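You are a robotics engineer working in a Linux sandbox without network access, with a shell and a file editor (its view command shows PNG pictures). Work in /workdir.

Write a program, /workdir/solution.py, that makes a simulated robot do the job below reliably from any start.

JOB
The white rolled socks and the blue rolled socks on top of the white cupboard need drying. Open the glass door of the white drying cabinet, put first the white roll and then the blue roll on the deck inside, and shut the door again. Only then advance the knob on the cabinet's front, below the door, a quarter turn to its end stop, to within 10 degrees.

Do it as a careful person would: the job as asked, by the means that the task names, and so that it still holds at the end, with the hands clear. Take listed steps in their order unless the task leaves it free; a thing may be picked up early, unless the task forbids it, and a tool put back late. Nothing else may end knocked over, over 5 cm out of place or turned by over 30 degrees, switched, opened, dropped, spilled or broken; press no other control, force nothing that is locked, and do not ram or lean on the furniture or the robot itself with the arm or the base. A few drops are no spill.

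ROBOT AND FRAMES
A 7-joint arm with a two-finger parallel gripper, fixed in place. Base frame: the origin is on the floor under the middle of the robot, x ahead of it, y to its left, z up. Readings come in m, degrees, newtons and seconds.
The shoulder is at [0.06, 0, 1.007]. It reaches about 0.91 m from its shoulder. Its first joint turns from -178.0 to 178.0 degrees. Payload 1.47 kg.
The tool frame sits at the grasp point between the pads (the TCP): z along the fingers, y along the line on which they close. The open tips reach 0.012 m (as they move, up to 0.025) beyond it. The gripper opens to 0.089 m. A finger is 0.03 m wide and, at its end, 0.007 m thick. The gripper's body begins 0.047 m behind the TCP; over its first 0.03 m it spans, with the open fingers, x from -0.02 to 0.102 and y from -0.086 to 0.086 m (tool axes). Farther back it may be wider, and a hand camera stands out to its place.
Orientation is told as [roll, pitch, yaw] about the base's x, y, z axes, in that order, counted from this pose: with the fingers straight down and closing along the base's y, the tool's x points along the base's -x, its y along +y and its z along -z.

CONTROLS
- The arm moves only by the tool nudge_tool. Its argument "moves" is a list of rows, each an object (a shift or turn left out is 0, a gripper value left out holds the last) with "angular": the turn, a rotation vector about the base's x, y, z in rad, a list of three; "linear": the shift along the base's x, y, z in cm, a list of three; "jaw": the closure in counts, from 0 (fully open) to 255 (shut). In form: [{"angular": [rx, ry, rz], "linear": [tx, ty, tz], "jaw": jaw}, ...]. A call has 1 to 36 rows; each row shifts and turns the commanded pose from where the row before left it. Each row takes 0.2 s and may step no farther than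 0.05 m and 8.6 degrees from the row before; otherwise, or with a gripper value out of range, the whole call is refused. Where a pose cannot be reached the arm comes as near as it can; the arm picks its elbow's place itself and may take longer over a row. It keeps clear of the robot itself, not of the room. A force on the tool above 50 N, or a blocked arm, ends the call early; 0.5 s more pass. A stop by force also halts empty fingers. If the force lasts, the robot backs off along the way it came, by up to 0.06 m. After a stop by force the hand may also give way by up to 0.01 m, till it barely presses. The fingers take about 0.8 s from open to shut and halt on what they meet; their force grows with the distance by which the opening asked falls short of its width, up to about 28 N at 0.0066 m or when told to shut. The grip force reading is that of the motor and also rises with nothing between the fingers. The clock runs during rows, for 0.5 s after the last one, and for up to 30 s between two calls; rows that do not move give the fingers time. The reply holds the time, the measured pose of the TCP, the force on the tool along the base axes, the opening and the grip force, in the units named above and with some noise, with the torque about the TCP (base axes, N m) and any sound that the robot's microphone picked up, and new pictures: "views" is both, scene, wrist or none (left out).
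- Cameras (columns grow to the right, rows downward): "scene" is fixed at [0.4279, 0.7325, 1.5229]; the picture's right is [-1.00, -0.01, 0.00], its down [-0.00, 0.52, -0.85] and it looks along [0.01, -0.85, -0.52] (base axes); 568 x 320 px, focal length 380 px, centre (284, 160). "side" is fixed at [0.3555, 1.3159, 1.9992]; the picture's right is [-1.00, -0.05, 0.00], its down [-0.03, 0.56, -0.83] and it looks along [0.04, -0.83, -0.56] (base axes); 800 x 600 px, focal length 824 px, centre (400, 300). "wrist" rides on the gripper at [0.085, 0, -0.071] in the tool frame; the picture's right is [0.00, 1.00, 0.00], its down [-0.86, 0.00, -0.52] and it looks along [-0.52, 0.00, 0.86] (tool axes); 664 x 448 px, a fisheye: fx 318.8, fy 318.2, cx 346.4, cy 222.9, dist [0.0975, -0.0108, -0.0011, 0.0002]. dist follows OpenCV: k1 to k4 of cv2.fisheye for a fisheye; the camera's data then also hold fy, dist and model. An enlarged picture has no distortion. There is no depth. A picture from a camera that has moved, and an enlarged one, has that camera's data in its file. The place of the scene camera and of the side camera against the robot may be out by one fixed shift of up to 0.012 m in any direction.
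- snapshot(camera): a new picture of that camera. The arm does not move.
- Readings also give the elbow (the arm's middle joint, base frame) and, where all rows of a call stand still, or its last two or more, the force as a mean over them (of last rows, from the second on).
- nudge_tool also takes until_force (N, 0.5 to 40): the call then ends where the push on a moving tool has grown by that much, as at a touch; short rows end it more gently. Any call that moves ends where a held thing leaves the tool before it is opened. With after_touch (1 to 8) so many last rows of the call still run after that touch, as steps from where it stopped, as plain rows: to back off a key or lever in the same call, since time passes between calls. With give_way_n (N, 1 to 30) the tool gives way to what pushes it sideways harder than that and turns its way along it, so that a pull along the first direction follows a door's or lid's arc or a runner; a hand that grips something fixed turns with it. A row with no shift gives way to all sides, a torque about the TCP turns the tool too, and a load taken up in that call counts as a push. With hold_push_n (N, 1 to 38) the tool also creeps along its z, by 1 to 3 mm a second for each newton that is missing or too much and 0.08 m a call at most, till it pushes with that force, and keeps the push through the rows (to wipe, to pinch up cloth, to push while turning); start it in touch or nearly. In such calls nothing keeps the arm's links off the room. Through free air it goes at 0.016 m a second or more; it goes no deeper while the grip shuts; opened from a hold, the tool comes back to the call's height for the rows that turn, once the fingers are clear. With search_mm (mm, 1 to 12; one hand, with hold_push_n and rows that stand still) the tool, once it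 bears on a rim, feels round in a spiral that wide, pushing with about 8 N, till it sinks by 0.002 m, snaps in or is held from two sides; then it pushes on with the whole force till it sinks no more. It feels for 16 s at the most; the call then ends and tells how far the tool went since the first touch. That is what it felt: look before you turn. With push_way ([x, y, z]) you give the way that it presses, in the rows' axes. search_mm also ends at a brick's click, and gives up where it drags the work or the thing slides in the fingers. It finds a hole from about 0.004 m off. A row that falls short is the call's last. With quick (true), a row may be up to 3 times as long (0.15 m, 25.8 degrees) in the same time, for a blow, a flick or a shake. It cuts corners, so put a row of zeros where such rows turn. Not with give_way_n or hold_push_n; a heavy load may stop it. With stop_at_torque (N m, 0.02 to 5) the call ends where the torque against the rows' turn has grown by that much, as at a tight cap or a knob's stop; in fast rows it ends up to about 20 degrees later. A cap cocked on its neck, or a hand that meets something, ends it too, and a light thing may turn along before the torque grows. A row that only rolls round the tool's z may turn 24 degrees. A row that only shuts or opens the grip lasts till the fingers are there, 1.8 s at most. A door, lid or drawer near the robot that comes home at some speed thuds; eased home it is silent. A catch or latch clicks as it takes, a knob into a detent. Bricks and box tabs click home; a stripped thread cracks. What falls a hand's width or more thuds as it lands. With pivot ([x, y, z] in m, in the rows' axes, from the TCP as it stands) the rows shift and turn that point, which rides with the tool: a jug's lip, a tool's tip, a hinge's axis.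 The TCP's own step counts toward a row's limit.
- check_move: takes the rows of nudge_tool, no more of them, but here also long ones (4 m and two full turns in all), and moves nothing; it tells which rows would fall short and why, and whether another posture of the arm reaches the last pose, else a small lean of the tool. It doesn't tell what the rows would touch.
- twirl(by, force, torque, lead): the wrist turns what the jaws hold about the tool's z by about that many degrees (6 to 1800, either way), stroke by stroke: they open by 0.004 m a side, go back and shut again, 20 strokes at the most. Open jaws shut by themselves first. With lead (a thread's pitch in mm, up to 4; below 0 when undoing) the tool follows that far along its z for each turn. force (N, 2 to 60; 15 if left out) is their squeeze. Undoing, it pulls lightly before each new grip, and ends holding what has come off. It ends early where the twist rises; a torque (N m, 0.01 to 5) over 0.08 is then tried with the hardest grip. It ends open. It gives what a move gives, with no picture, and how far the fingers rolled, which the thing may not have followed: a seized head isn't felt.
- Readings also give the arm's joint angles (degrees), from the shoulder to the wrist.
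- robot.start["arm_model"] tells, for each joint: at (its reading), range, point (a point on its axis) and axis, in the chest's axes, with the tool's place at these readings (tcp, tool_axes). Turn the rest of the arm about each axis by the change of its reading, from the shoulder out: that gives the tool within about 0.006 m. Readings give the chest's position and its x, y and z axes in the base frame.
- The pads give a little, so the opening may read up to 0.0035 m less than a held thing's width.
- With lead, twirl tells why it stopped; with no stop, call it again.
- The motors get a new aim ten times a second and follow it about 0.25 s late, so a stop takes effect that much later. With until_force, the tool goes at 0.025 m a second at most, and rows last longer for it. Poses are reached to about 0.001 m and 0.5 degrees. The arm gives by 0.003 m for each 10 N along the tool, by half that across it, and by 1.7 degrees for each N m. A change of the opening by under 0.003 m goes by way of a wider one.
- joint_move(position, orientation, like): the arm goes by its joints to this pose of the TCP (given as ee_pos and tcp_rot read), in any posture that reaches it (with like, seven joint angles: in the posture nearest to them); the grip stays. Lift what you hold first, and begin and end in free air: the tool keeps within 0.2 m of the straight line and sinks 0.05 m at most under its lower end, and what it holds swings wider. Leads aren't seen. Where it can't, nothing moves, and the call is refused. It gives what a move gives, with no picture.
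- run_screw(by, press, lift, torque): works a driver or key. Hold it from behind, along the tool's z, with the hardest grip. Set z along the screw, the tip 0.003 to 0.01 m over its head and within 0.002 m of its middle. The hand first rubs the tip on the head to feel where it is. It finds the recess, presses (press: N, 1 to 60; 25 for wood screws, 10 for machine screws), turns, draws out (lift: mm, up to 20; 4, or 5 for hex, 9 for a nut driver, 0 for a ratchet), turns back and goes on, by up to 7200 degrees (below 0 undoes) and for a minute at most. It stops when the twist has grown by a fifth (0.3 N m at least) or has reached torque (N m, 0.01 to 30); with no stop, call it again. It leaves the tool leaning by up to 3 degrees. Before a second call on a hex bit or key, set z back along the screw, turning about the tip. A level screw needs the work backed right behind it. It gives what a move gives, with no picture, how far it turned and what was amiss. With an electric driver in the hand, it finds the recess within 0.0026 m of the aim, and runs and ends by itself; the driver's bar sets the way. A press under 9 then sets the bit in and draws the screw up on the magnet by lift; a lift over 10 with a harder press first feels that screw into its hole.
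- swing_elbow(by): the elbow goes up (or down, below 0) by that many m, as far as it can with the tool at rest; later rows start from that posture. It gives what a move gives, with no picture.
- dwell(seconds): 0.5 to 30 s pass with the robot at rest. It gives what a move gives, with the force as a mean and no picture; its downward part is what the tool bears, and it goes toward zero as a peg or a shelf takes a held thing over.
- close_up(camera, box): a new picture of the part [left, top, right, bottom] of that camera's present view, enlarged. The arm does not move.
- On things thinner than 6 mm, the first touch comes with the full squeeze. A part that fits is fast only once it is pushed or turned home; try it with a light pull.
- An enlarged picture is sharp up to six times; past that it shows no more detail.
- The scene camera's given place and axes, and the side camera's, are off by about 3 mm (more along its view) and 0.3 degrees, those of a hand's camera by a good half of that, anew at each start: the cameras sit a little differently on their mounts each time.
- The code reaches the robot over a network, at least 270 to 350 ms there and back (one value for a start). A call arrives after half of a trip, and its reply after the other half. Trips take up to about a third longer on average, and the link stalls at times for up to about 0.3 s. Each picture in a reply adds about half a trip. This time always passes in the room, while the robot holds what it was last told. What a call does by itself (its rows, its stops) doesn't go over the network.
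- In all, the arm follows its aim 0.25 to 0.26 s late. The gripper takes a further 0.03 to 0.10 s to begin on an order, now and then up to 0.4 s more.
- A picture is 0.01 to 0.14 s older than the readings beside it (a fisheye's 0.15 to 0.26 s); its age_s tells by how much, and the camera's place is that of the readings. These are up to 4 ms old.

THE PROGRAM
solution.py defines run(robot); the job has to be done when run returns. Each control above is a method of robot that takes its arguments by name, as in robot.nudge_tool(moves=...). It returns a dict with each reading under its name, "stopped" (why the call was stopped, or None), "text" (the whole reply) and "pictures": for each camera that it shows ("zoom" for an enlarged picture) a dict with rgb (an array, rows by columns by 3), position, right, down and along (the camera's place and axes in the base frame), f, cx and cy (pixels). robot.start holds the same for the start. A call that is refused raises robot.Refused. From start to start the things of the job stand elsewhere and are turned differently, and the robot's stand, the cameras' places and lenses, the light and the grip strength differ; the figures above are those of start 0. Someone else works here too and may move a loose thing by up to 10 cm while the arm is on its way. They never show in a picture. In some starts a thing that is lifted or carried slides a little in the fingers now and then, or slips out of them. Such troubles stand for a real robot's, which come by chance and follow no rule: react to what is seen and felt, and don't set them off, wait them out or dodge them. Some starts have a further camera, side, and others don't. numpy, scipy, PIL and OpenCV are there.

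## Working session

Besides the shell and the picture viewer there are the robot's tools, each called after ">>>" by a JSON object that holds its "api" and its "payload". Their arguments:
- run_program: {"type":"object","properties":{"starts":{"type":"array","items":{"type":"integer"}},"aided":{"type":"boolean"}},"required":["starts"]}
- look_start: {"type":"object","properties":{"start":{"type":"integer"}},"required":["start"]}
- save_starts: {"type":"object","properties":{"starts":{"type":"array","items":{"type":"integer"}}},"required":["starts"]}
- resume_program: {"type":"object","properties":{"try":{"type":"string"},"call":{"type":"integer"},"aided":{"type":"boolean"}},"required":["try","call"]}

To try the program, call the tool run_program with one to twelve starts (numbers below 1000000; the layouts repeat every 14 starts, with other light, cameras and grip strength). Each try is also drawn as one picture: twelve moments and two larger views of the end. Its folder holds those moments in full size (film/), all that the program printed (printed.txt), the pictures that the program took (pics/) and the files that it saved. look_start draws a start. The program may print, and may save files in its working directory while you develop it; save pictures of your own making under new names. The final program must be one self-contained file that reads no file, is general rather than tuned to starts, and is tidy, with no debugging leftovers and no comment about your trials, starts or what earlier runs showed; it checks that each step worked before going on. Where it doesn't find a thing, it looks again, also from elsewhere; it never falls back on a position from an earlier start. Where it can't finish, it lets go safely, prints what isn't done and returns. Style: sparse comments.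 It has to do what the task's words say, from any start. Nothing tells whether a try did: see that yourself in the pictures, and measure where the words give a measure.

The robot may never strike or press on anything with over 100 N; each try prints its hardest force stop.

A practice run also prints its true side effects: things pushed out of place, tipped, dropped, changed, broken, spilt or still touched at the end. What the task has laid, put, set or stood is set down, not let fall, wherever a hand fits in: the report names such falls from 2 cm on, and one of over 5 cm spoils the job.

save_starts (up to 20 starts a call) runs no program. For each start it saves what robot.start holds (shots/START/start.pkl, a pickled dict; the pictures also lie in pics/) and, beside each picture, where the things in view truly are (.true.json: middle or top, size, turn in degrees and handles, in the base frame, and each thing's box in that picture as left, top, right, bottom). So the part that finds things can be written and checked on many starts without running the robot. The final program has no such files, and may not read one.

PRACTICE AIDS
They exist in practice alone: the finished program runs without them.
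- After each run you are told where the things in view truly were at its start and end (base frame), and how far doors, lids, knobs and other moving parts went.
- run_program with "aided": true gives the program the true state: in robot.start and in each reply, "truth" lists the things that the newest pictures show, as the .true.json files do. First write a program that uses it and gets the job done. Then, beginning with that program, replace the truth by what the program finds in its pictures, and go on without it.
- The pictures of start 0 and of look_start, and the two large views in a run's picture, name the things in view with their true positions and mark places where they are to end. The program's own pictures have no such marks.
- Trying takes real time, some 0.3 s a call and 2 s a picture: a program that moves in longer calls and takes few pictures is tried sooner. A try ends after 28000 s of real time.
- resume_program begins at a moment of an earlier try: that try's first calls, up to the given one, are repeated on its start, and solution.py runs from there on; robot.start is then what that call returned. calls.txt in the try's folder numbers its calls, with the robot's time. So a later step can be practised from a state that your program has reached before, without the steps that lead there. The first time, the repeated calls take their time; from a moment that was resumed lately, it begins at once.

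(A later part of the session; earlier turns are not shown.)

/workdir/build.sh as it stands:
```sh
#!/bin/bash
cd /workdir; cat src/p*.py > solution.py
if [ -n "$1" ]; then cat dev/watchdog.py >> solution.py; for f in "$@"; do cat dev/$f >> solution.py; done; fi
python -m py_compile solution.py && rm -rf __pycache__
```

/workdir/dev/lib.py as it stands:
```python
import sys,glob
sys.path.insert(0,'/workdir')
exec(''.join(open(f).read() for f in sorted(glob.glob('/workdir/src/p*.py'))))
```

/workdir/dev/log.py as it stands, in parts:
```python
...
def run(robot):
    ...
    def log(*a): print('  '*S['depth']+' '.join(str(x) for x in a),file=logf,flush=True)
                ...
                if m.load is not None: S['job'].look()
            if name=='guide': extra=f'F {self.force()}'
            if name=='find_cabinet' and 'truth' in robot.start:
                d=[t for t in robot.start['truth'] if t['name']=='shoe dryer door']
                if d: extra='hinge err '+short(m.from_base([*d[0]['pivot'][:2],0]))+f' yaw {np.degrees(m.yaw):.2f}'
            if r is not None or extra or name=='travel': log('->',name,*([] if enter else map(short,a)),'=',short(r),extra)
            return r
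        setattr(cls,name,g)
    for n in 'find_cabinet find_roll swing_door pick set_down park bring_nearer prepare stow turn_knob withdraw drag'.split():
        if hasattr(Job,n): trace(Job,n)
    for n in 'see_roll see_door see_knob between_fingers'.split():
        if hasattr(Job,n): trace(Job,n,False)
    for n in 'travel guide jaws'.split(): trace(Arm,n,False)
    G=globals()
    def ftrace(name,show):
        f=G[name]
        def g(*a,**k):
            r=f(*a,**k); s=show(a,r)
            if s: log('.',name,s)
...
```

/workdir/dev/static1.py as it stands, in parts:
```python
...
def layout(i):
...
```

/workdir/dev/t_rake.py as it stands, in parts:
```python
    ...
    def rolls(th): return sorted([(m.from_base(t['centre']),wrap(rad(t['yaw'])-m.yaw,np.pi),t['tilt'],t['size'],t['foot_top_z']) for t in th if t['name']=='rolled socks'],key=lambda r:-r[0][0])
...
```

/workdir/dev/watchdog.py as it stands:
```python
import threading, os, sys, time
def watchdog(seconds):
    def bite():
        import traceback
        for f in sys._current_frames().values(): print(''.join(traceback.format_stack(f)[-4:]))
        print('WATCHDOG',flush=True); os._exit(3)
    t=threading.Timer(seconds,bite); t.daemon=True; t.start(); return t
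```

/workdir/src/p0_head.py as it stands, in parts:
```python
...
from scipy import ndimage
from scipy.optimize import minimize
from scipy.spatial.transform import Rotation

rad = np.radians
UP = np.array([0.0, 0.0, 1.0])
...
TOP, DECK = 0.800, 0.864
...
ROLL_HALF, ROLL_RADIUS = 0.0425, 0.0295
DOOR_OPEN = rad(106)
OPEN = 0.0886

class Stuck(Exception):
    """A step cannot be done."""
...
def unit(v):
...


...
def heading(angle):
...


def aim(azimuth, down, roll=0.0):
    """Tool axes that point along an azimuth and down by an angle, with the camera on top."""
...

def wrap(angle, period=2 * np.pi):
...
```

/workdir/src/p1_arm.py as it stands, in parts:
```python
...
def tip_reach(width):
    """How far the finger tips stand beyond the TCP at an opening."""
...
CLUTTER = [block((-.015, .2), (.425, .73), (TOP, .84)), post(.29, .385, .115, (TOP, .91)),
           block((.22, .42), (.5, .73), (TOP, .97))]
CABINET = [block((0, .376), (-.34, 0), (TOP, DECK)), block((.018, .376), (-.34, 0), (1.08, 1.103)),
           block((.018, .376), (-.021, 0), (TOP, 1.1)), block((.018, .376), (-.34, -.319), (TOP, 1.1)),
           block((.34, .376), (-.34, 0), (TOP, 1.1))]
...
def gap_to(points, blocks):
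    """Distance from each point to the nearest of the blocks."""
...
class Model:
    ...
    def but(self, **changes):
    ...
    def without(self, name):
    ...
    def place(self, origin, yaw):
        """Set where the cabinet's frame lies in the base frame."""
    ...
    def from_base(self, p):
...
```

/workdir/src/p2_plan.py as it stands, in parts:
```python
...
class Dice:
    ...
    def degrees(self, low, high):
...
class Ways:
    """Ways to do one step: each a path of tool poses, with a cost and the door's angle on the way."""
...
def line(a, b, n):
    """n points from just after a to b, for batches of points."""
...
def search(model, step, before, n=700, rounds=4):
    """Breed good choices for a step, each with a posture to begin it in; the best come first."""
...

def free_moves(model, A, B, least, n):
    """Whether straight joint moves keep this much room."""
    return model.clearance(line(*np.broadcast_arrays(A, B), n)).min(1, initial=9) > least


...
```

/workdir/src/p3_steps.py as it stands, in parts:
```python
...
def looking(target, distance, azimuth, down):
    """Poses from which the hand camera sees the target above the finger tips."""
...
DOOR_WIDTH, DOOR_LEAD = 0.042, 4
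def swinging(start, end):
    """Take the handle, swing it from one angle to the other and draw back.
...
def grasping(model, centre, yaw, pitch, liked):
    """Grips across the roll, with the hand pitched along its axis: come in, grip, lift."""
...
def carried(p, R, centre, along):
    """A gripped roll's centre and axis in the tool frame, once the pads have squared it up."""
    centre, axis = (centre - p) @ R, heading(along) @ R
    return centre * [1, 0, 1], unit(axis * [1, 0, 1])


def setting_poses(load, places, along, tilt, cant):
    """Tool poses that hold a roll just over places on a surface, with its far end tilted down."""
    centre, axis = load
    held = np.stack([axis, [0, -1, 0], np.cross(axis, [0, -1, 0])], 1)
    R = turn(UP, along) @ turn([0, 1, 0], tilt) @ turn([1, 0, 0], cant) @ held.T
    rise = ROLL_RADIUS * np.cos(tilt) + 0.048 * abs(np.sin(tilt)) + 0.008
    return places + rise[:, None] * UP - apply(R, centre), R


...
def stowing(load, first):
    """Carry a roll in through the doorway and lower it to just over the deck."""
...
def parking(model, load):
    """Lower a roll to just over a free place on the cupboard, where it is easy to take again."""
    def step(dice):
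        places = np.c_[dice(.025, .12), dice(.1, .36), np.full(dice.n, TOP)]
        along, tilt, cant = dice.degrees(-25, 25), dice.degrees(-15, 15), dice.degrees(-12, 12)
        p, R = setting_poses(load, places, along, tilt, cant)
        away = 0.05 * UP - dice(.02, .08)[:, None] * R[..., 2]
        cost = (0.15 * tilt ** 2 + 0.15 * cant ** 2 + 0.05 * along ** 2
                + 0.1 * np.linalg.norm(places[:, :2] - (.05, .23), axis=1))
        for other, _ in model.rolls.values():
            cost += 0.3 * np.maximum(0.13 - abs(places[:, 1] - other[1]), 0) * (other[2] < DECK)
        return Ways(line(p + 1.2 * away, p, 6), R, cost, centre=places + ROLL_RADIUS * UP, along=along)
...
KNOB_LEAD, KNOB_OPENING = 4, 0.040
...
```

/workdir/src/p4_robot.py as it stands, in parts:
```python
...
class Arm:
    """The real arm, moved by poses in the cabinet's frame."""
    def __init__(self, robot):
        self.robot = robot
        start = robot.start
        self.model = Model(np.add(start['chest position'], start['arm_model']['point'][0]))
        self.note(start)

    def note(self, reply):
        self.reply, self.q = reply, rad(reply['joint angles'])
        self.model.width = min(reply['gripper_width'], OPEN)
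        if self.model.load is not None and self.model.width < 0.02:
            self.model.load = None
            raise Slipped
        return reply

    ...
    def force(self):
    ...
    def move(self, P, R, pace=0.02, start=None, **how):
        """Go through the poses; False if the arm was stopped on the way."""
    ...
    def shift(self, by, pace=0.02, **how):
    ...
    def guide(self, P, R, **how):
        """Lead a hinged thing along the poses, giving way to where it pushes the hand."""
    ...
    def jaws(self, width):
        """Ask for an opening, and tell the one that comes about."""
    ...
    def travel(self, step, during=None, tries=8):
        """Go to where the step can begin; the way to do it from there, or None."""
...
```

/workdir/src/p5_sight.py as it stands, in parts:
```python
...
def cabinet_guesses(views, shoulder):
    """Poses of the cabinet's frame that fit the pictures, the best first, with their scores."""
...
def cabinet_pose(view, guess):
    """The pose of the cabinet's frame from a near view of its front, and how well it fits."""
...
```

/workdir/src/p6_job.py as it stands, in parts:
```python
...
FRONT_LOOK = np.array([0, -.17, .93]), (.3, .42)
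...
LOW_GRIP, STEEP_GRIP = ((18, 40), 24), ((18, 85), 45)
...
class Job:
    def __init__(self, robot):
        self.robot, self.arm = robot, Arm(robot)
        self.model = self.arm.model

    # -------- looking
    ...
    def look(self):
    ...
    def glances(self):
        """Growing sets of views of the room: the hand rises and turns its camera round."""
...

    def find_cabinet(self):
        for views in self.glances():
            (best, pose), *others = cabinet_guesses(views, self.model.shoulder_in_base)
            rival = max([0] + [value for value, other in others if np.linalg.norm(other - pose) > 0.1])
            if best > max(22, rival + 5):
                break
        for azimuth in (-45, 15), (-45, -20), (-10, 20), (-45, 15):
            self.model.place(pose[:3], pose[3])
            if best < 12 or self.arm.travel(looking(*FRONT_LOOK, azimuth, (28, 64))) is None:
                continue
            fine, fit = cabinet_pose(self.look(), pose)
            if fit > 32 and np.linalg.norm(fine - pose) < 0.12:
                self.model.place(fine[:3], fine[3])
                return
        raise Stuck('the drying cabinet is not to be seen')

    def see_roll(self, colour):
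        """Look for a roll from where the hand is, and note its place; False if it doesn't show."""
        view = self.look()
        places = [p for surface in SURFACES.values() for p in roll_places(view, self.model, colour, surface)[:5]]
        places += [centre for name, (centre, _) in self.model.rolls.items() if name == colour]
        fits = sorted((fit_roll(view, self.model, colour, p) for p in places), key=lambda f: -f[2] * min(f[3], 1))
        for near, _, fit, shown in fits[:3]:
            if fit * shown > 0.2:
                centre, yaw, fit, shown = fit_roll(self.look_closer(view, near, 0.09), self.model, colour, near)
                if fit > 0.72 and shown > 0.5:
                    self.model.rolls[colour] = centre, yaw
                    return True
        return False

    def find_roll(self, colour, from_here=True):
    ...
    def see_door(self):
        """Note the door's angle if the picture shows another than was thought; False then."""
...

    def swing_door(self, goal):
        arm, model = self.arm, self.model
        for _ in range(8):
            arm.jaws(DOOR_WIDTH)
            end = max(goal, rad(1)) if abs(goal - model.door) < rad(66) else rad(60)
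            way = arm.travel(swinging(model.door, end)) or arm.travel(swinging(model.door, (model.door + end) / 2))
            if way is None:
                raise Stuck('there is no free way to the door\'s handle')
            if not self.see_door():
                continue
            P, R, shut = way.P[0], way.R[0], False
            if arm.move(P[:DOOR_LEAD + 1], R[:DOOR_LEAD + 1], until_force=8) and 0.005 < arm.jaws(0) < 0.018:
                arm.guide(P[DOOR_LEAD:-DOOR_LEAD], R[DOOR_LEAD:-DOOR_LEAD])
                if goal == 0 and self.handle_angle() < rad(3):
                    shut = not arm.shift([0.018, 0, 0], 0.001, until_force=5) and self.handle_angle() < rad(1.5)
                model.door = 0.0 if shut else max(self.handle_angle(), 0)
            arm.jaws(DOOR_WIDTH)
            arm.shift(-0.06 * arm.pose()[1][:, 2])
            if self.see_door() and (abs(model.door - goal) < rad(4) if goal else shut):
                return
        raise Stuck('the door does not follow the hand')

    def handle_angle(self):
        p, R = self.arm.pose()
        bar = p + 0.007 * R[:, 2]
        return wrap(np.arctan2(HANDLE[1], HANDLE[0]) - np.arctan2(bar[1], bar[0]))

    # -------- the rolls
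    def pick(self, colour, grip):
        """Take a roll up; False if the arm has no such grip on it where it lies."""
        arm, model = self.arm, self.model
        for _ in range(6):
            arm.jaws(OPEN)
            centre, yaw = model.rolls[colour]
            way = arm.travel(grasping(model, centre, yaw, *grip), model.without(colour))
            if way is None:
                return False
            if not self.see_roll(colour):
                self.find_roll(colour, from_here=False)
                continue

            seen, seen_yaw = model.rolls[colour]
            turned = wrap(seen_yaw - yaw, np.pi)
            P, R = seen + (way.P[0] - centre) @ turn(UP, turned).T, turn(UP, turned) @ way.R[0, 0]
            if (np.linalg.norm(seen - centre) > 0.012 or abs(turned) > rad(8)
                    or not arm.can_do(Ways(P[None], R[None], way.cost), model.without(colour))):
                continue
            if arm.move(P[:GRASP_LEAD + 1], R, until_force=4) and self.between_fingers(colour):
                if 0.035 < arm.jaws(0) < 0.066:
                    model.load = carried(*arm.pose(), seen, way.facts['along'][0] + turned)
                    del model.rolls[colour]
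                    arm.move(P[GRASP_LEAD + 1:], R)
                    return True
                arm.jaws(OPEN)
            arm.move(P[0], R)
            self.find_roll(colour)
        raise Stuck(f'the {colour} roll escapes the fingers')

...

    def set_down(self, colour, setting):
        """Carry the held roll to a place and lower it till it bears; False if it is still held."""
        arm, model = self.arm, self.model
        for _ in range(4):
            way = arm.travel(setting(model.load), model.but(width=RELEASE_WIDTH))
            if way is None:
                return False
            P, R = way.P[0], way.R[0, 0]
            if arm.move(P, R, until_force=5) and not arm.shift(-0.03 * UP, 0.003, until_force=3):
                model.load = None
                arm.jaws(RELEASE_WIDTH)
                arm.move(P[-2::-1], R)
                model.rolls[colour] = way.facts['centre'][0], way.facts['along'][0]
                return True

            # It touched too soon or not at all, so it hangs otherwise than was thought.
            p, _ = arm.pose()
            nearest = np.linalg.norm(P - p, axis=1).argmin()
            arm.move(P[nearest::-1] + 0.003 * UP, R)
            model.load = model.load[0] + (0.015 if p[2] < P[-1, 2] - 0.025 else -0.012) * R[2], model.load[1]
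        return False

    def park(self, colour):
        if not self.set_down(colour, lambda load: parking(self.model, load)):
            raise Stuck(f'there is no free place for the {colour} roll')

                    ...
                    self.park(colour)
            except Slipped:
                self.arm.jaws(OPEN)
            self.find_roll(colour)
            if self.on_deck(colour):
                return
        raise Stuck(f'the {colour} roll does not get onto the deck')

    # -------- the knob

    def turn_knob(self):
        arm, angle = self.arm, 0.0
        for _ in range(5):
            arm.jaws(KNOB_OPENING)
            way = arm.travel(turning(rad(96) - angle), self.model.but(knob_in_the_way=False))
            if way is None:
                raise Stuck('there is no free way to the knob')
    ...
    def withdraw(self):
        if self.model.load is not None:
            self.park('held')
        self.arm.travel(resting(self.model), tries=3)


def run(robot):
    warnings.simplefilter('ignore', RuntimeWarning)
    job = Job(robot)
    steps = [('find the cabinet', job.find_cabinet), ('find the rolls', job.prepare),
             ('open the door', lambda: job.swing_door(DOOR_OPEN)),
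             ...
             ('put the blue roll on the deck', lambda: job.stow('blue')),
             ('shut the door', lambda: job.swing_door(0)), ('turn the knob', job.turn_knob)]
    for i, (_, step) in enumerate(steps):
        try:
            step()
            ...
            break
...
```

```bash
cd /workdir && cp -r src src_013 && python - <<'E'
import re
def sub(f,a,b,n=1):
    s=open(f).read(); assert s.count(a)>=1,(f,a); open(f,'w').write(s.replace(a,b,n))
sub('src/p0_head.py','from scipy.optimize import minimize\n','')
sub('src/p0_head.py',"DOOR_OPEN = rad(106)\n","DOOR_OPEN, DOOR_HALF_OPEN = rad(106), rad(60)\nEASY_PLACE = np.array([0.05, 0.23])\n")

f='src/p3_steps.py'
sub(f,'''    """A gripped roll's centre and axis in the tool frame, once the pads have squared it up."""
    centre, axis = (centre - p) @ R, heading(along) @ R
    return centre * [1, 0, 1], unit(axis * [1, 0, 1])
''','''    """A gripped roll's centre and axis in the tool frame; the pads square it up only a little."""
    centre, axis = (centre - p) @ R, heading(along) @ R
    return centre * [1, .7, 1] + 0.005 * axis, unit(axis * [1, .8, 1])


RAKE_LEAD = 4


def raking(model, centre, yaw):
    """Lower the shut finger tips behind the roll's near half and draw it in."""
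    outward = unit((centre - model.shoulder) * [1, 1, 0])
    axis, across = (v * np.copysign(1, v @ outward) for v in (heading(yaw), heading(yaw + np.pi / 2)))

    def step(dice):
        along, behind, sideways = dice(-.035, .01), dice(.026, .042), dice(0, 1.2)
        R = aim(np.arctan2(outward[1], outward[0]) + dice.degrees(-35, 35), dice.degrees(15, 70))
        p = centre + np.outer(along, axis) + np.outer(behind, across) + 0.02 * UP - tip_reach(0) * R[..., 2]
        pull = -0.06 * unit(outward + np.outer(sideways, across))
        P = np.concatenate([line(p + 0.11 * UP - 0.06 * outward, p + 0.04 * UP, RAKE_LEAD), p[:, None],
                            line(p, p + pull, 3), (p + pull + 0.06 * UP)[:, None]], 1)
        end = centre + pull
        good = ((np.linalg.norm(p - model.shoulder, axis=1) < 0.904) & (end[:, 0] > 0.02)
                & (gap_to(end, CLUTTER + CABINET) > 0.03))
        cost = (0.2 * abs(along + 0.015) - behind + 0.004 * abs(sideways - 0.7)
                + 0.1 * np.linalg.norm(end[:, :2] - EASY_PLACE, axis=1))
        return Ways(P, R, np.where(good, cost, np.inf))
    return step
''')
sub(f,'''    held = np.stack([axis, [0, -1, 0], np.cross(axis, [0, -1, 0])], 1)
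''','''    normal = unit(np.cross(axis, [0, -1, 0]))
    held = np.stack([axis, np.cross(normal, axis), normal], 1)
''')
sub(f,"places[:, :2] - (.05, .23)","places[:, :2] - EASY_PLACE")

f='src/p2_plan.py'
sub(f,'''def free_moves(''','''def possible(model, step, before):
    return any(len(search(model, step, before)[0]) for _ in range(2))


def free_moves(''')

f='src/p4_robot.py'
sub(f,"        self.note(start)\n","        self.clicks = 0\n        self.note(start)\n")
sub(f,"        self.model.width = min(reply['gripper_width'], OPEN)\n","        self.clicks += 'click' in (reply.get('heard') or '')\n        self.model.width = min(reply['gripper_width'], OPEN)\n")

f='src/p6_job.py'
s=open(f).read()
a=s.index("    def find_cabinet"); b=s.index("    def see_roll")
s=s[:a]+'''    def find_cabinet(self):
        for views in self.glances():
            (best, pose), *others = cabinet_guesses(views, self.model.shoulder_in_base)
            rival = max([0] + [value for value, other in others if np.linalg.norm(other - pose) > 0.1])
            if best > max(22, rival + 5):
                break
        self.model.place(pose[:3], pose[3])
        if best < 12 or not self.measure_cabinet():
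            raise Stuck('the drying cabinet is not to be seen')

    def measure_cabinet(self):
        """Place the cabinet's frame by near looks at its shut front; False if none fits."""
        guess, good_fit = np.r_[self.model.origin, self.model.yaw], 24
        for azimuth in (-45, 15), (-10, 20), (-45, -20), (-45, 15):
            if self.arm.travel(looking(*FRONT_LOOK, azimuth, (28, 64))) is None:
                continue
            pose, fit = cabinet_pose(self.look(), guess)
            if fit > good_fit and np.linalg.norm(pose - guess) < 0.12:
                self.model.place(pose[:3], pose[3])
                good_fit = fit
            if good_fit > 32:
                break
        return good_fit > 24

'''+s[b:]
a=s.index("    def swing_door"); b=s.index("    def handle_angle")
s=s[:a]+'''    def swing_door(self, goal):
        arm, model, clicks = self.arm, self.model, self.arm.clicks
        for _ in range(8):
            arm.jaws(DOOR_WIDTH)
            end = max(goal, rad(2)) if abs(goal - model.door) < rad(66) else DOOR_HALF_OPEN
            way = arm.travel(swinging(model.door, end)) or arm.travel(swinging(model.door, (model.door + end) / 2))
            if way is None:
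                raise Stuck('there is no free way to the handle')
            if not self.see_door():
                continue
            P, R, shut = way.P[0], way.R[0], False
            held = arm.move(P[:DOOR_LEAD + 1], R[:DOOR_LEAD + 1], until_force=8) and 0.005 < arm.jaws(0) < 0.018
            if held:
                arm.guide(P[DOOR_LEAD:-DOOR_LEAD], R[DOOR_LEAD:-DOOR_LEAD])
                if goal == 0 and self.handle_angle() < rad(4.5):
                    bears = not arm.shift([0.03, 0, 0], 0.001, until_force=5)
                    shut = bears and self.handle_angle() < rad(3.5 if arm.clicks > clicks else 1.5)
                model.door = 0.0 if shut else max(self.handle_angle(), 0)
            arm.jaws(DOOR_WIDTH)
            arm.shift(-0.06 * arm.pose()[1][:, 2])
            if self.see_door() and (abs(model.door - goal) < rad(4) if goal else shut):
                return
            if model.door < rad(3) and (goal or not held):
                self.measure_cabinet()
        raise Stuck('the door does not follow the hand')

'''+s[b:]
s=s.replace("if 0.035 < arm.jaws(0) < 0.066:","if 0.03 < arm.jaws(0) < 0.068:")
s=s.replace("""                    del model.rolls[colour]
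""","""                    self.held = colour
                    del model.rolls[colour]
""")
s=s.replace("        self.model = self.arm.model\n","        self.model, self.held = self.arm.model, None\n")
s=s.replace("def set_down(self, colour, setting):","def set_down(self, setting):")
s=s.replace("model.rolls[colour] = way.facts['centre'][0], way.facts['along'][0]","model.rolls[self.held] = way.facts['centre'][0], way.facts['along'][0]")
a=s.index("    def park"); b=s.index("    # -------- the knob")
s=s[:a]+'''    def park(self):
        if not self.set_down(lambda load: parking(self.model, load)):
            raise Stuck(f'there is no free place for the {self.held} roll')

    def rake(self, colour):
        arm, model = self.arm, self.model
        arm.jaws(0)
        way = arm.travel(raking(model, *model.rolls[colour]), model.without(colour))
        if way is None:
            return False
        P, R = way.P[0], way.R[0, 0]
        if arm.move(P[:RAKE_LEAD], R, until_force=4):
            arm.move(P[RAKE_LEAD], R, 0.003, until_force=2)
            arm.shift(P[-2] - P[RAKE_LEAD], 0.005, until_force=10)
        arm.shift(0.06 * UP - 0.02 * R[:, 2])
        arm.jaws(OPEN)
        return True

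    def bring_nearer(self, colour):
        """Move a roll that is hard to take; False if the hand gets no hold on it at all."""
        try:
            if self.pick(colour, STEEP_GRIP):
                self.park()
            elif not self.rake(colour):
                return False
        except Slipped:
            self.arm.jaws(OPEN)
        self.find_roll(colour)
        return True

    def can_take(self, colour, grip, door):
        model = self.model.but(door=door, width=OPEN)
        return possible(model.without(colour), grasping(model, *model.rolls[colour], *grip), model)

    def can_move(self, colour, door):
        model = self.model.but(door=door, width=0)
        return (self.can_take(colour, STEEP_GRIP, door)
                or possible(model.without(colour), raking(model, *model.rolls[colour]), model))

    def make_ready(self, colour):
        """See to it that the roll lies where it can be taken once the door is wide open."""
        for _ in range(5):
            if self.can_take(colour, LOW_GRIP, DOOR_OPEN) or not self.bring_nearer(colour):
                return

    def prepare(self):
        self.find_roll('white', from_here=False)
        self.find_roll('blue')
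        self.make_ready('white')
        self.make_ready('blue')

    def on_deck(self, colour):
        centre, yaw = self.model.rolls[colour]
        front = centre[0] - ROLL_HALF * abs(np.cos(yaw)) - ROLL_RADIUS * abs(np.sin(yaw))
        return abs(centre[2] - DECK - ROLL_RADIUS) < 0.02 and front > 0.027

    def stow(self, colour):
        for _ in range(8):
            if self.on_deck(colour):
                return
            try:
                if self.pick(colour, LOW_GRIP):
                    if not self.set_down(lambda load: stowing(load, colour == 'white')):
                        self.park()
                    self.find_roll(colour)
                elif not self.bring_nearer(colour):
                    if not self.can_move(colour, DOOR_HALF_OPEN):
                        raise Stuck(f'the {colour} roll is out of reach')
                    self.swing_door(DOOR_HALF_OPEN)
                    self.make_ready(colour)
                    self.swing_door(DOOR_OPEN)
            except Slipped:
                self.arm.jaws(OPEN)
                self.find_roll(colour)
        if not self.on_deck(colour):
            raise Stuck(f'the {colour} roll does not get onto the deck')

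    def shut_door(self):
        if self.see_roll('white'):
            self.stow('white')
        self.swing_door(0)

'''+s[b:]
s=s.replace('''            self.park('held')
        self.arm.travel(''','''            self.park()
        elif self.model.width < KNOB_OPENING - 0.005:
            self.arm.jaws(KNOB_OPENING)
        self.arm.travel(''')
s=s.replace("('shut the door', lambda: job.swing_door(0))","('shut the door', job.shut_door)")
open(f,'w').write(s)
sub('dev/log.py',"withdraw drag'","withdraw rake make_ready measure_cabinet shut_door'")
sub('dev/log.py',"'see_roll see_door see_knob between_fingers'","'see_roll see_door see_knob between_fingers can_take can_move'")
E
cat > dev/mc.py <<'E'
from static1 import *
import sys,multiprocessing as mp
def one(seed):
    g=np.random.default_rng(seed); L=[0,2,3,4,6,6,6,7,8,11,12][seed%11]
    s,m,_=layout(L); far=L==6
    while True:
        c=np.array([g.uniform(0,.235 if far else .19),g.uniform(.055,.35),.83]); y=g.uniform(-np.pi/2,np.pi/2)
        if far and g.random()<.7 and c[0]<.16: continue
        ends=c+np.outer([-.03,0,.03],heading(y))
        if gap_to(ends,CLUTTER[:1]+CABINET).min()>.04 and np.hypot(*(ends[:,:2]-(.29,.385)).T).min()>.14: break
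    m.rolls={'a':(c,y)}
    def take(grip,door):
        k=m.but(door=door); return possible(k.without('a'),grasping(k,c,y,*grip),k)
    if take(LOW_GRIP,DOOR_OPEN): r='low'
    elif take(STEEP_GRIP,0.): r='steep'+(' open' if take(STEEP_GRIP,DOOR_OPEN) else '')
    else:
        k=m.but(width=0); r='rake' if possible(k.without('a'),raking(k,c,y),k) else 'NONE'
    out=unit((c-m.shoulder)*[1,1,0])
    return L,c[:2],round(np.degrees(y)),round(np.degrees(wrap(y-np.arctan2(out[1],out[0]),np.pi))),round(np.linalg.norm(c-m.shoulder),3),r
if __name__=='__main__':
    with mp.Pool(int(sys.argv[2])) as p: R=p.map(one,range(int(sys.argv[1])),1)
    import collections
    print(collections.Counter((r[0]==6,r[-1]) for r in R))
    for r in sorted(R,key=lambda r:(r[-1],r[4])):
        if r[-1] in('NONE','rake'): print(*r)
E
nproc; cd dev; time OMP_NUM_THREADS=1 OPENBLAS_NUM_THREADS=1 timeout 550 python mc.py 330 $(nproc)
```

```text
2
Counter({(False, 'low'): 229, (True, 'low'): 62, (True, 'NONE'): 13, (False, 'steep open'): 11, (True, 'steep open'): 7, (True, 'rake'): 7, (True, 'steep'): 1})
6 [0.188 0.089] 80 87 0.915 NONE
6 [0.196 0.204] 80 80 0.916 NONE
6 [0.194 0.148] 76 79 0.916 NONE
6 [0.2   0.171] -84 -82 0.92 NONE
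6 [0.203 0.217] 84 84 0.922 NONE
6 [0.21  0.159] 61 64 0.931 NONE
6 [0.222 0.206] 86 86 0.941 NONE
6 [0.223 0.157] 89 -88 0.943 NONE
6 [0.223 0.141] 60 64 0.944 NONE
6 [0.226 0.21 ] 74 74 0.945 NONE
6 [0.226 0.214] 41 41 0.945 NONE
6 [0.226 0.247] -42 -44 0.946 NONE
6 [0.219 0.067] 60 69 0.949 NONE
6 [0.172 0.221] -88 -89 0.892 rake
6 [0.179 0.263] 90 86 0.9 rake
6 [0.197 0.259] -51 -54 0.918 rake
6 [0.227 0.212] -31 -32 0.945 rake
6 [0.224 0.098] 3 10 0.949 rake
6 [0.232 0.215] -7 -8 0.95 rake
6 [0.231 0.09 ] -14 -7 0.957 rake
real	2m0.690s
user	3m22.497s
sys	0m6.793s
```

```bash
cd /workdir && cat > dev/t_sweep.py <<'E'


import time,os
def run(robot):
    wd=watchdog(900); t0=time.time(); np.set_printoptions(precision=3,suppress=True,linewidth=200)
    arm=Arm(robot); m=arm.model
    def tr(): return robot.snapshot(camera='wrist')['truth']
    th=robot.start['truth']; d=[t for t in th if t['name']=='shoe dryer door'][0]
    m.place([*d['pivot'][:2],0],rad(45))
    def rolls(th): return sorted([(m.from_base(t['centre']),wrap(rad(t['yaw'])-m.yaw,np.pi),t['tilt']) for t in th if t['name']=='rolled socks'],key=lambda r:-r[0][0])
    m.rolls={k:r[:2] for k,r in enumerate(rolls(th))}
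    v=int(os.getcwd().split('start')[-1])//14%6
    c,y=m.rolls[0]; out=unit((c-m.shoulder)*[1,1,0]); az=np.arctan2(out[1],out[0])
    axis,across=(w*np.copysign(1,w@out) for w in (heading(y),heading(y+np.pi/2)))
    side=unit(axis-out*(axis@out))
    def say(tag):
        r=rolls(tr())[0]; print(tag,f'F {np.linalg.norm(arm.force()):.1f} w {m.width:.3f} d {(r[0]-c)@out:.3f} side {(r[0]-c)@side:.3f} theta {np.degrees(wrap(r[1]-az,np.pi)):.0f} tilt {r[2]}')
    def goto(p,R):
        def step(dice):
            P=line(p+.07*UP-.03*out+0*dice()[:,None],p+.04*UP+0*dice()[:,None],2)
            return Ways(P,np.tile(R,(dice.n,1,1)),0*dice())
        w=arm.travel(step,m.without(0)); assert w is not None
        arm.move(w.P[0],R); arm.move(p,R,.005,until_force=3); say('down')
    if v<4:
        behind,lean,curve=[(-.012,10,50),(-.012,25,40),(-.004,20,50),(-.012,0,30)][v]; print('sweep',behind,lean,curve)
        arm.jaws(0); R=aim(az,rad(26)); p=c-.057*axis+behind*across-.002*UP-tip_reach(0)*R[:,2]; goto(p,R)
        p=p+.007*side
        for k in range(6):
            a=rad(lean+curve*np.sin(np.pi*(k+.5)/6)); p=p+.014*(np.cos(a)*side-np.sin(a)*out); arm.move(p,R,.004,until_force=10); say(k)
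    else:
        deep=[.010,.016][v-4]; print('pinch',deep); arm.jaws(.055)
        b=unit(axis+across); R=aim(np.arctan2(b[1],b[0]),rad(26)); p=c-.0425*axis-.023*across+deep*b+.002*UP-tip_reach(.025)*R[:,2]; goto(p,R)
        arm.jaws(0); say('shut')
        for k in range(2): arm.shift(-.025*out+.002*UP,.005); say(k)
    wd.cancel()
E
./build.sh t_sweep.py
```

```text
(no output)
```

>>> {"api": "run_program", "payload": {"starts": [2,16,30,44,58,72], "aided": true}}

```text
start 2: the program crashed; ended at 2 s after 1 calls; force stops 0; side effects: none; picture: runs/016_start2/film.png
truly, at the start (base frame, m): shoe dryer door middle [0.695, 0.155, 0.985], turned to 0.0 degrees (shut 0.0, open 110.0); rolled socks middle [0.484, 0.391, 0.83], turned -24.0 degrees; shoe dryer top [0.812, 0.289, 0.864], turned -45.0 degrees; rolled socks middle [0.518, 0.543, 0.83], turned 130.0 degrees; shoe dryer knob middle [0.728, 0.101, 0.829], turned to 0.0 degrees (shut 0.0, open 90.0)
truly, at the end (base frame, m): shoe dryer door middle [0.695, 0.155, 0.985], turned to 0.0 degrees (shut 0.0, open 110.0); rolled socks middle [0.484, 0.391, 0.83], turned -24.0 degrees; shoe dryer top [0.812, 0.289, 0.864], turned -45.0 degrees; rolled socks middle [0.518, 0.543, 0.83], turned 130.0 degrees; shoe dryer knob middle [0.728, 0.101, 0.829], turned to 0.0 degrees (shut 0.0, open 90.0)
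truly, parts that move: shoe dryer door turns from 0 (shut) to 110 (open) degrees: 0 at the start, 0 to 0 on the way, 0 at the end; shoe dryer knob turns from 0 (shut) to 90 (open) degrees: 0 at the start, 0 to 0 on the way, 0 at the end
sweep -0.012 10 50
Traceback (most recent call last):
  File "solution.py", line 1366, in run
    arm.jaws(0); R=aim(az,rad(26)); p=c-.057*axis+behind*across-.002*UP-tip_reach(0)*R[:,2]; goto(p,R)
                                                                                             ~~~~^^^^^
  File "solution.py", line 1362, in goto
    w=arm.travel(step,m.without(0)); assert w is not None
                                            ^^^^^^^^^^^^^
AssertionError

start 16: the program crashed; ended at 2 s after 1 calls; force stops 0; side effects: none; picture: runs/016_start16/film.png
truly, at the start (base frame, m): shoe dryer door middle [0.695, 0.155, 0.985], turned to 0.0 degrees (shut 0.0, open 110.0); rolled socks middle [0.484, 0.391, 0.83], turned -24.0 degrees; shoe dryer top [0.812, 0.289, 0.864], turned -45.0 degrees; rolled socks middle [0.518, 0.543, 0.83], turned 130.0 degrees; shoe dryer knob middle [0.728, 0.101, 0.829], turned to 0.0 degrees (shut 0.0, open 90.0)
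truly, at the end (base frame, m): shoe dryer door middle [0.695, 0.155, 0.985], turned to 0.0 degrees (shut 0.0, open 110.0); rolled socks middle [0.484, 0.391, 0.83], turned -24.0 degrees; shoe dryer top [0.812, 0.289, 0.864], turned -45.0 degrees; rolled socks middle [0.518, 0.543, 0.83], turned 130.0 degrees; shoe dryer knob middle [0.728, 0.101, 0.829], turned to 0.0 degrees (shut 0.0, open 90.0)
truly, parts that move: shoe dryer door turns from 0 (shut) to 110 (open) degrees: 0 at the start, 0 to 0 on the way, 0 at the end; shoe dryer knob turns from 0 (shut) to 90 (open) degrees: 0 at the start, 0 to 0 on the way, 0 at the end
sweep -0.012 25 40
Traceback (most recent call last):
  File "solution.py", line 1366, in run
    arm.jaws(0); R=aim(az,rad(26)); p=c-.057*axis+behind*across-.002*UP-tip_reach(0)*R[:,2]; goto(p,R)
                                                                                             ~~~~^^^^^
  File "solution.py", line 1362, in goto
    w=arm.travel(step,m.without(0)); assert w is not None
                                            ^^^^^^^^^^^^^
AssertionError

start 30: the program crashed; ended at 2 s after 1 calls; force stops 0; side effects: none; picture: runs/016_start30/film.png
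truly, at the start (base frame, m): shoe dryer door middle [0.695, 0.155, 0.985], turned to 0.0 degrees (shut 0.0, open 110.0); rolled socks middle [0.484, 0.391, 0.83], turned -24.0 degrees; rolled socks middle [0.518, 0.543, 0.83], turned 130.0 degrees; shoe dryer knob middle [0.728, 0.101, 0.829], turned to 0.0 degrees (shut 0.0, open 90.0)
truly, at the end (base frame, m): shoe dryer door middle [0.695, 0.155, 0.985], turned to 0.0 degrees (shut 0.0, open 110.0); rolled socks middle [0.484, 0.391, 0.83], turned -24.0 degrees; shoe dryer top [0.812, 0.289, 0.864], turned -45.0 degrees; rolled socks middle [0.518, 0.543, 0.83], turned 130.0 degrees; shoe dryer knob middle [0.728, 0.101, 0.829], turned to 0.0 degrees (shut 0.0, open 90.0)
truly, parts that move: shoe dryer door turns from 0 (shut) to 110 (open) degrees: 0 at the start, 0 to 0 on the way, 0 at the end; shoe dryer knob turns from 0 (shut) to 90 (open) degrees: 0 at the start, 0 to 0 on the way, 0 at the end
sweep -0.004 20 50
Traceback (most recent call last):
  File "solution.py", line 1366, in run
    arm.jaws(0); R=aim(az,rad(26)); p=c-.057*axis+behind*across-.002*UP-tip_reach(0)*R[:,2]; goto(p,R)
                                                                                             ~~~~^^^^^
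  File "solution.py", line 1362, in goto
    w=arm.travel(step,m.without(0)); assert w is not None
                                            ^^^^^^^^^^^^^
AssertionError

start 44: the program crashed; ended at 2 s after 1 calls; force stops 0; side effects: none; picture: runs/016_start44/film.png
truly, at the start (base frame, m): shoe dryer door middle [0.695, 0.155, 0.985], turned to 0.0 degrees (shut 0.0, open 110.0); rolled socks middle [0.484, 0.391, 0.83], turned -24.0 degrees; rolled socks middle [0.518, 0.543, 0.83], turned 130.0 degrees; shoe dryer knob middle [0.728, 0.101, 0.829], turned to 0.0 degrees (shut 0.0, open 90.0)
truly, at the end (base frame, m): shoe dryer door middle [0.695, 0.155, 0.985], turned to 0.0 degrees (shut 0.0, open 110.0); rolled socks middle [0.484, 0.391, 0.83], turned -24.0 degrees; rolled socks middle [0.518, 0.543, 0.83], turned 130.0 degrees; shoe dryer knob middle [0.728, 0.101, 0.829], turned to 0.0 degrees (shut 0.0, open 90.0)
truly, parts that move: shoe dryer door turns from 0 (shut) to 110 (open) degrees: 0 at the start, 0 to 0 on the way, 0 at the end; shoe dryer knob turns from 0 (shut) to 90 (open) degrees: 0 at the start, 0 to 0 on the way, 0 at the end
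sweep -0.012 0 30
Traceback (most recent call last):
  File "solution.py", line 1366, in run
    arm.jaws(0); R=aim(az,rad(26)); p=c-.057*axis+behind*across-.002*UP-tip_reach(0)*R[:,2]; goto(p,R)
                                                                                             ~~~~^^^^^
  File "solution.py", line 1362, in goto
    w=arm.travel(step,m.without(0)); assert w is not None
                                            ^^^^^^^^^^^^^
AssertionError

start 58: the program crashed; ended at 1 s after 1 calls; force stops 0; side effects: none; picture: runs/016_start58/film.png
truly, at the start (base frame, m): shoe dryer door middle [0.695, 0.155, 0.985], turned to 0.0 degrees (shut 0.0, open 110.0); rolled socks middle [0.484, 0.391, 0.83], turned -24.0 degrees; shoe dryer top [0.812, 0.289, 0.864], turned -45.0 degrees; rolled socks middle [0.518, 0.543, 0.83], turned 130.0 degrees; shoe dryer knob middle [0.728, 0.101, 0.829], turned to 0.0 degrees (shut 0.0, open 90.0)
truly, at the end (base frame, m): shoe dryer door middle [0.695, 0.155, 0.985], turned to 0.0 degrees (shut 0.0, open 110.0); rolled socks middle [0.484, 0.391, 0.83], turned -24.0 degrees; shoe dryer top [0.812, 0.289, 0.864], turned -45.0 degrees; rolled socks middle [0.518, 0.543, 0.83], turned 130.0 degrees; shoe dryer knob middle [0.728, 0.101, 0.829], turned to 0.0 degrees (shut 0.0, open 90.0)
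truly, parts that move: shoe dryer door turns from 0 (shut) to 110 (open) degrees: 0 at the start, 0 to 0 on the way, 0 at the end; shoe dryer knob turns from 0 (shut) to 90 (open) degrees: 0 at the start, 0 to 0 on the way, 0 at the end
pinch 0.01
Traceback (most recent call last):
  File "solution.py", line 1372, in run
    b=unit(axis+across); R=aim(np.arctan2(b[1],b[0]),rad(26)); p=c-.0425*axis-.023*across+deep*b+.002*UP-tip_reach(.025)*R[:,2]; goto(p,R)
                                                                                                                                 ~~~~^^^^^
  File "solution.py", line 1362, in goto
    w=arm.travel(step,m.without(0)); assert w is not None
                                            ^^^^^^^^^^^^^
AssertionError

start 72: the program crashed; ended at 1 s after 1 calls; force stops 0; side effects: none; picture: runs/016_start72/film.png
truly, at the start (base frame, m): shoe dryer door middle [0.695, 0.155, 0.985], turned to 0.0 degrees (shut 0.0, open 110.0); rolled socks middle [0.484, 0.391, 0.83], turned -24.0 degrees; shoe dryer top [0.812, 0.289, 0.864], turned -45.0 degrees; rolled socks middle [0.518, 0.543, 0.83], turned 130.0 degrees; shoe dryer knob middle [0.728, 0.101, 0.829], turned to 0.0 degrees (shut 0.0, open 90.0)
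truly, at the end (base frame, m): shoe dryer door middle [0.695, 0.155, 0.985], turned to 0.0 degrees (shut 0.0, open 110.0); rolled socks middle [0.484, 0.391, 0.83], turned -24.0 degrees; rolled socks middle [0.518, 0.543, 0.83], turned 130.0 degrees; shoe dryer knob middle [0.728, 0.101, 0.829], turned to 0.0 degrees (shut 0.0, open 90.0)
truly, parts that move: shoe dryer door turns from 0 (shut) to 110 (open) degrees: 0 at the start, 0 to 0 on the way, 0 at the end; shoe dryer knob turns from 0 (shut) to 90 (open) degrees: 0 at the start, 0 to 0 on the way, 0 at the end
pinch 0.016
Traceback (most recent call last):
  File "solution.py", line 1372, in run
    b=unit(axis+across); R=aim(np.arctan2(b[1],b[0]),rad(26)); p=c-.0425*axis-.023*across+deep*b+.002*UP-tip_reach(.025)*R[:,2]; goto(p,R)
                                                                                                                                 ~~~~^^^^^
  File "solution.py", line 1362, in goto
    w=arm.travel(step,m.without(0)); assert w is not None
                                            ^^^^^^^^^^^^^
AssertionError
```

```bash
cd /workdir && sed -i "s/key=lambda r:-r\[0\]\[0\])/key=lambda r:-r[0][1])/; s/arm.travel(step,m.without(0))/arm.travel(step,m.without(0),tries=20)/" dev/t_sweep.py && cd dev && cat > sw0.py <<'E'
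from static1 import *
for L,i in (2,1),(13,0):
  s,m,rolls=layout(L); m.rolls=dict(enumerate(rolls)); c,y=rolls[i]
  out=unit((c-m.shoulder)*[1,1,0]); az=np.arctan2(out[1],out[0])
  axis,across=(w*np.copysign(1,w@out) for w in (heading(y),heading(y+np.pi/2)))
  b=unit(axis+across)
  for w,R,tip in (0.,aim(az,rad(26)),c-.057*axis-.012*across),(.055,aim(np.arctan2(b[1],b[0]),rad(26)),c-.0425*axis-.023*across+.016*b):
    m.width=w; p=tip-tip_reach(0)*R[:,2]
    def step(dice):
        P=line(p+.07*UP-.03*out+0*dice()[:,None],p+.04*UP+0*dice()[:,None],2)
        return Ways(P,np.tile(R,(dice.n,1,1)),0*dice())
    print(L,w,len(search(m.without(i),step,m)[0]),len(search(m.without(i),step,m.without(i))[0]),len(search(m.but(rolls={}),step,m.but(rolls={}))[0]))
E
timeout 100 python sw0.py
```

```text
2 0.0 0 0 50
2 0.055 0 0 0
13 0.0 50 50 50
13 0.055 50 50 50
```

```bash
cd /workdir && ./build.sh t_sweep.py && grep -n "key=lambda r" solution.py
```

```text
1350:    def rolls(th): return sorted([(m.from_base(t['centre']),wrap(rad(t['yaw'])-m.yaw,np.pi),t['tilt']) for t in th if t['name']=='rolled socks'],key=lambda r:-r[0][1])
```

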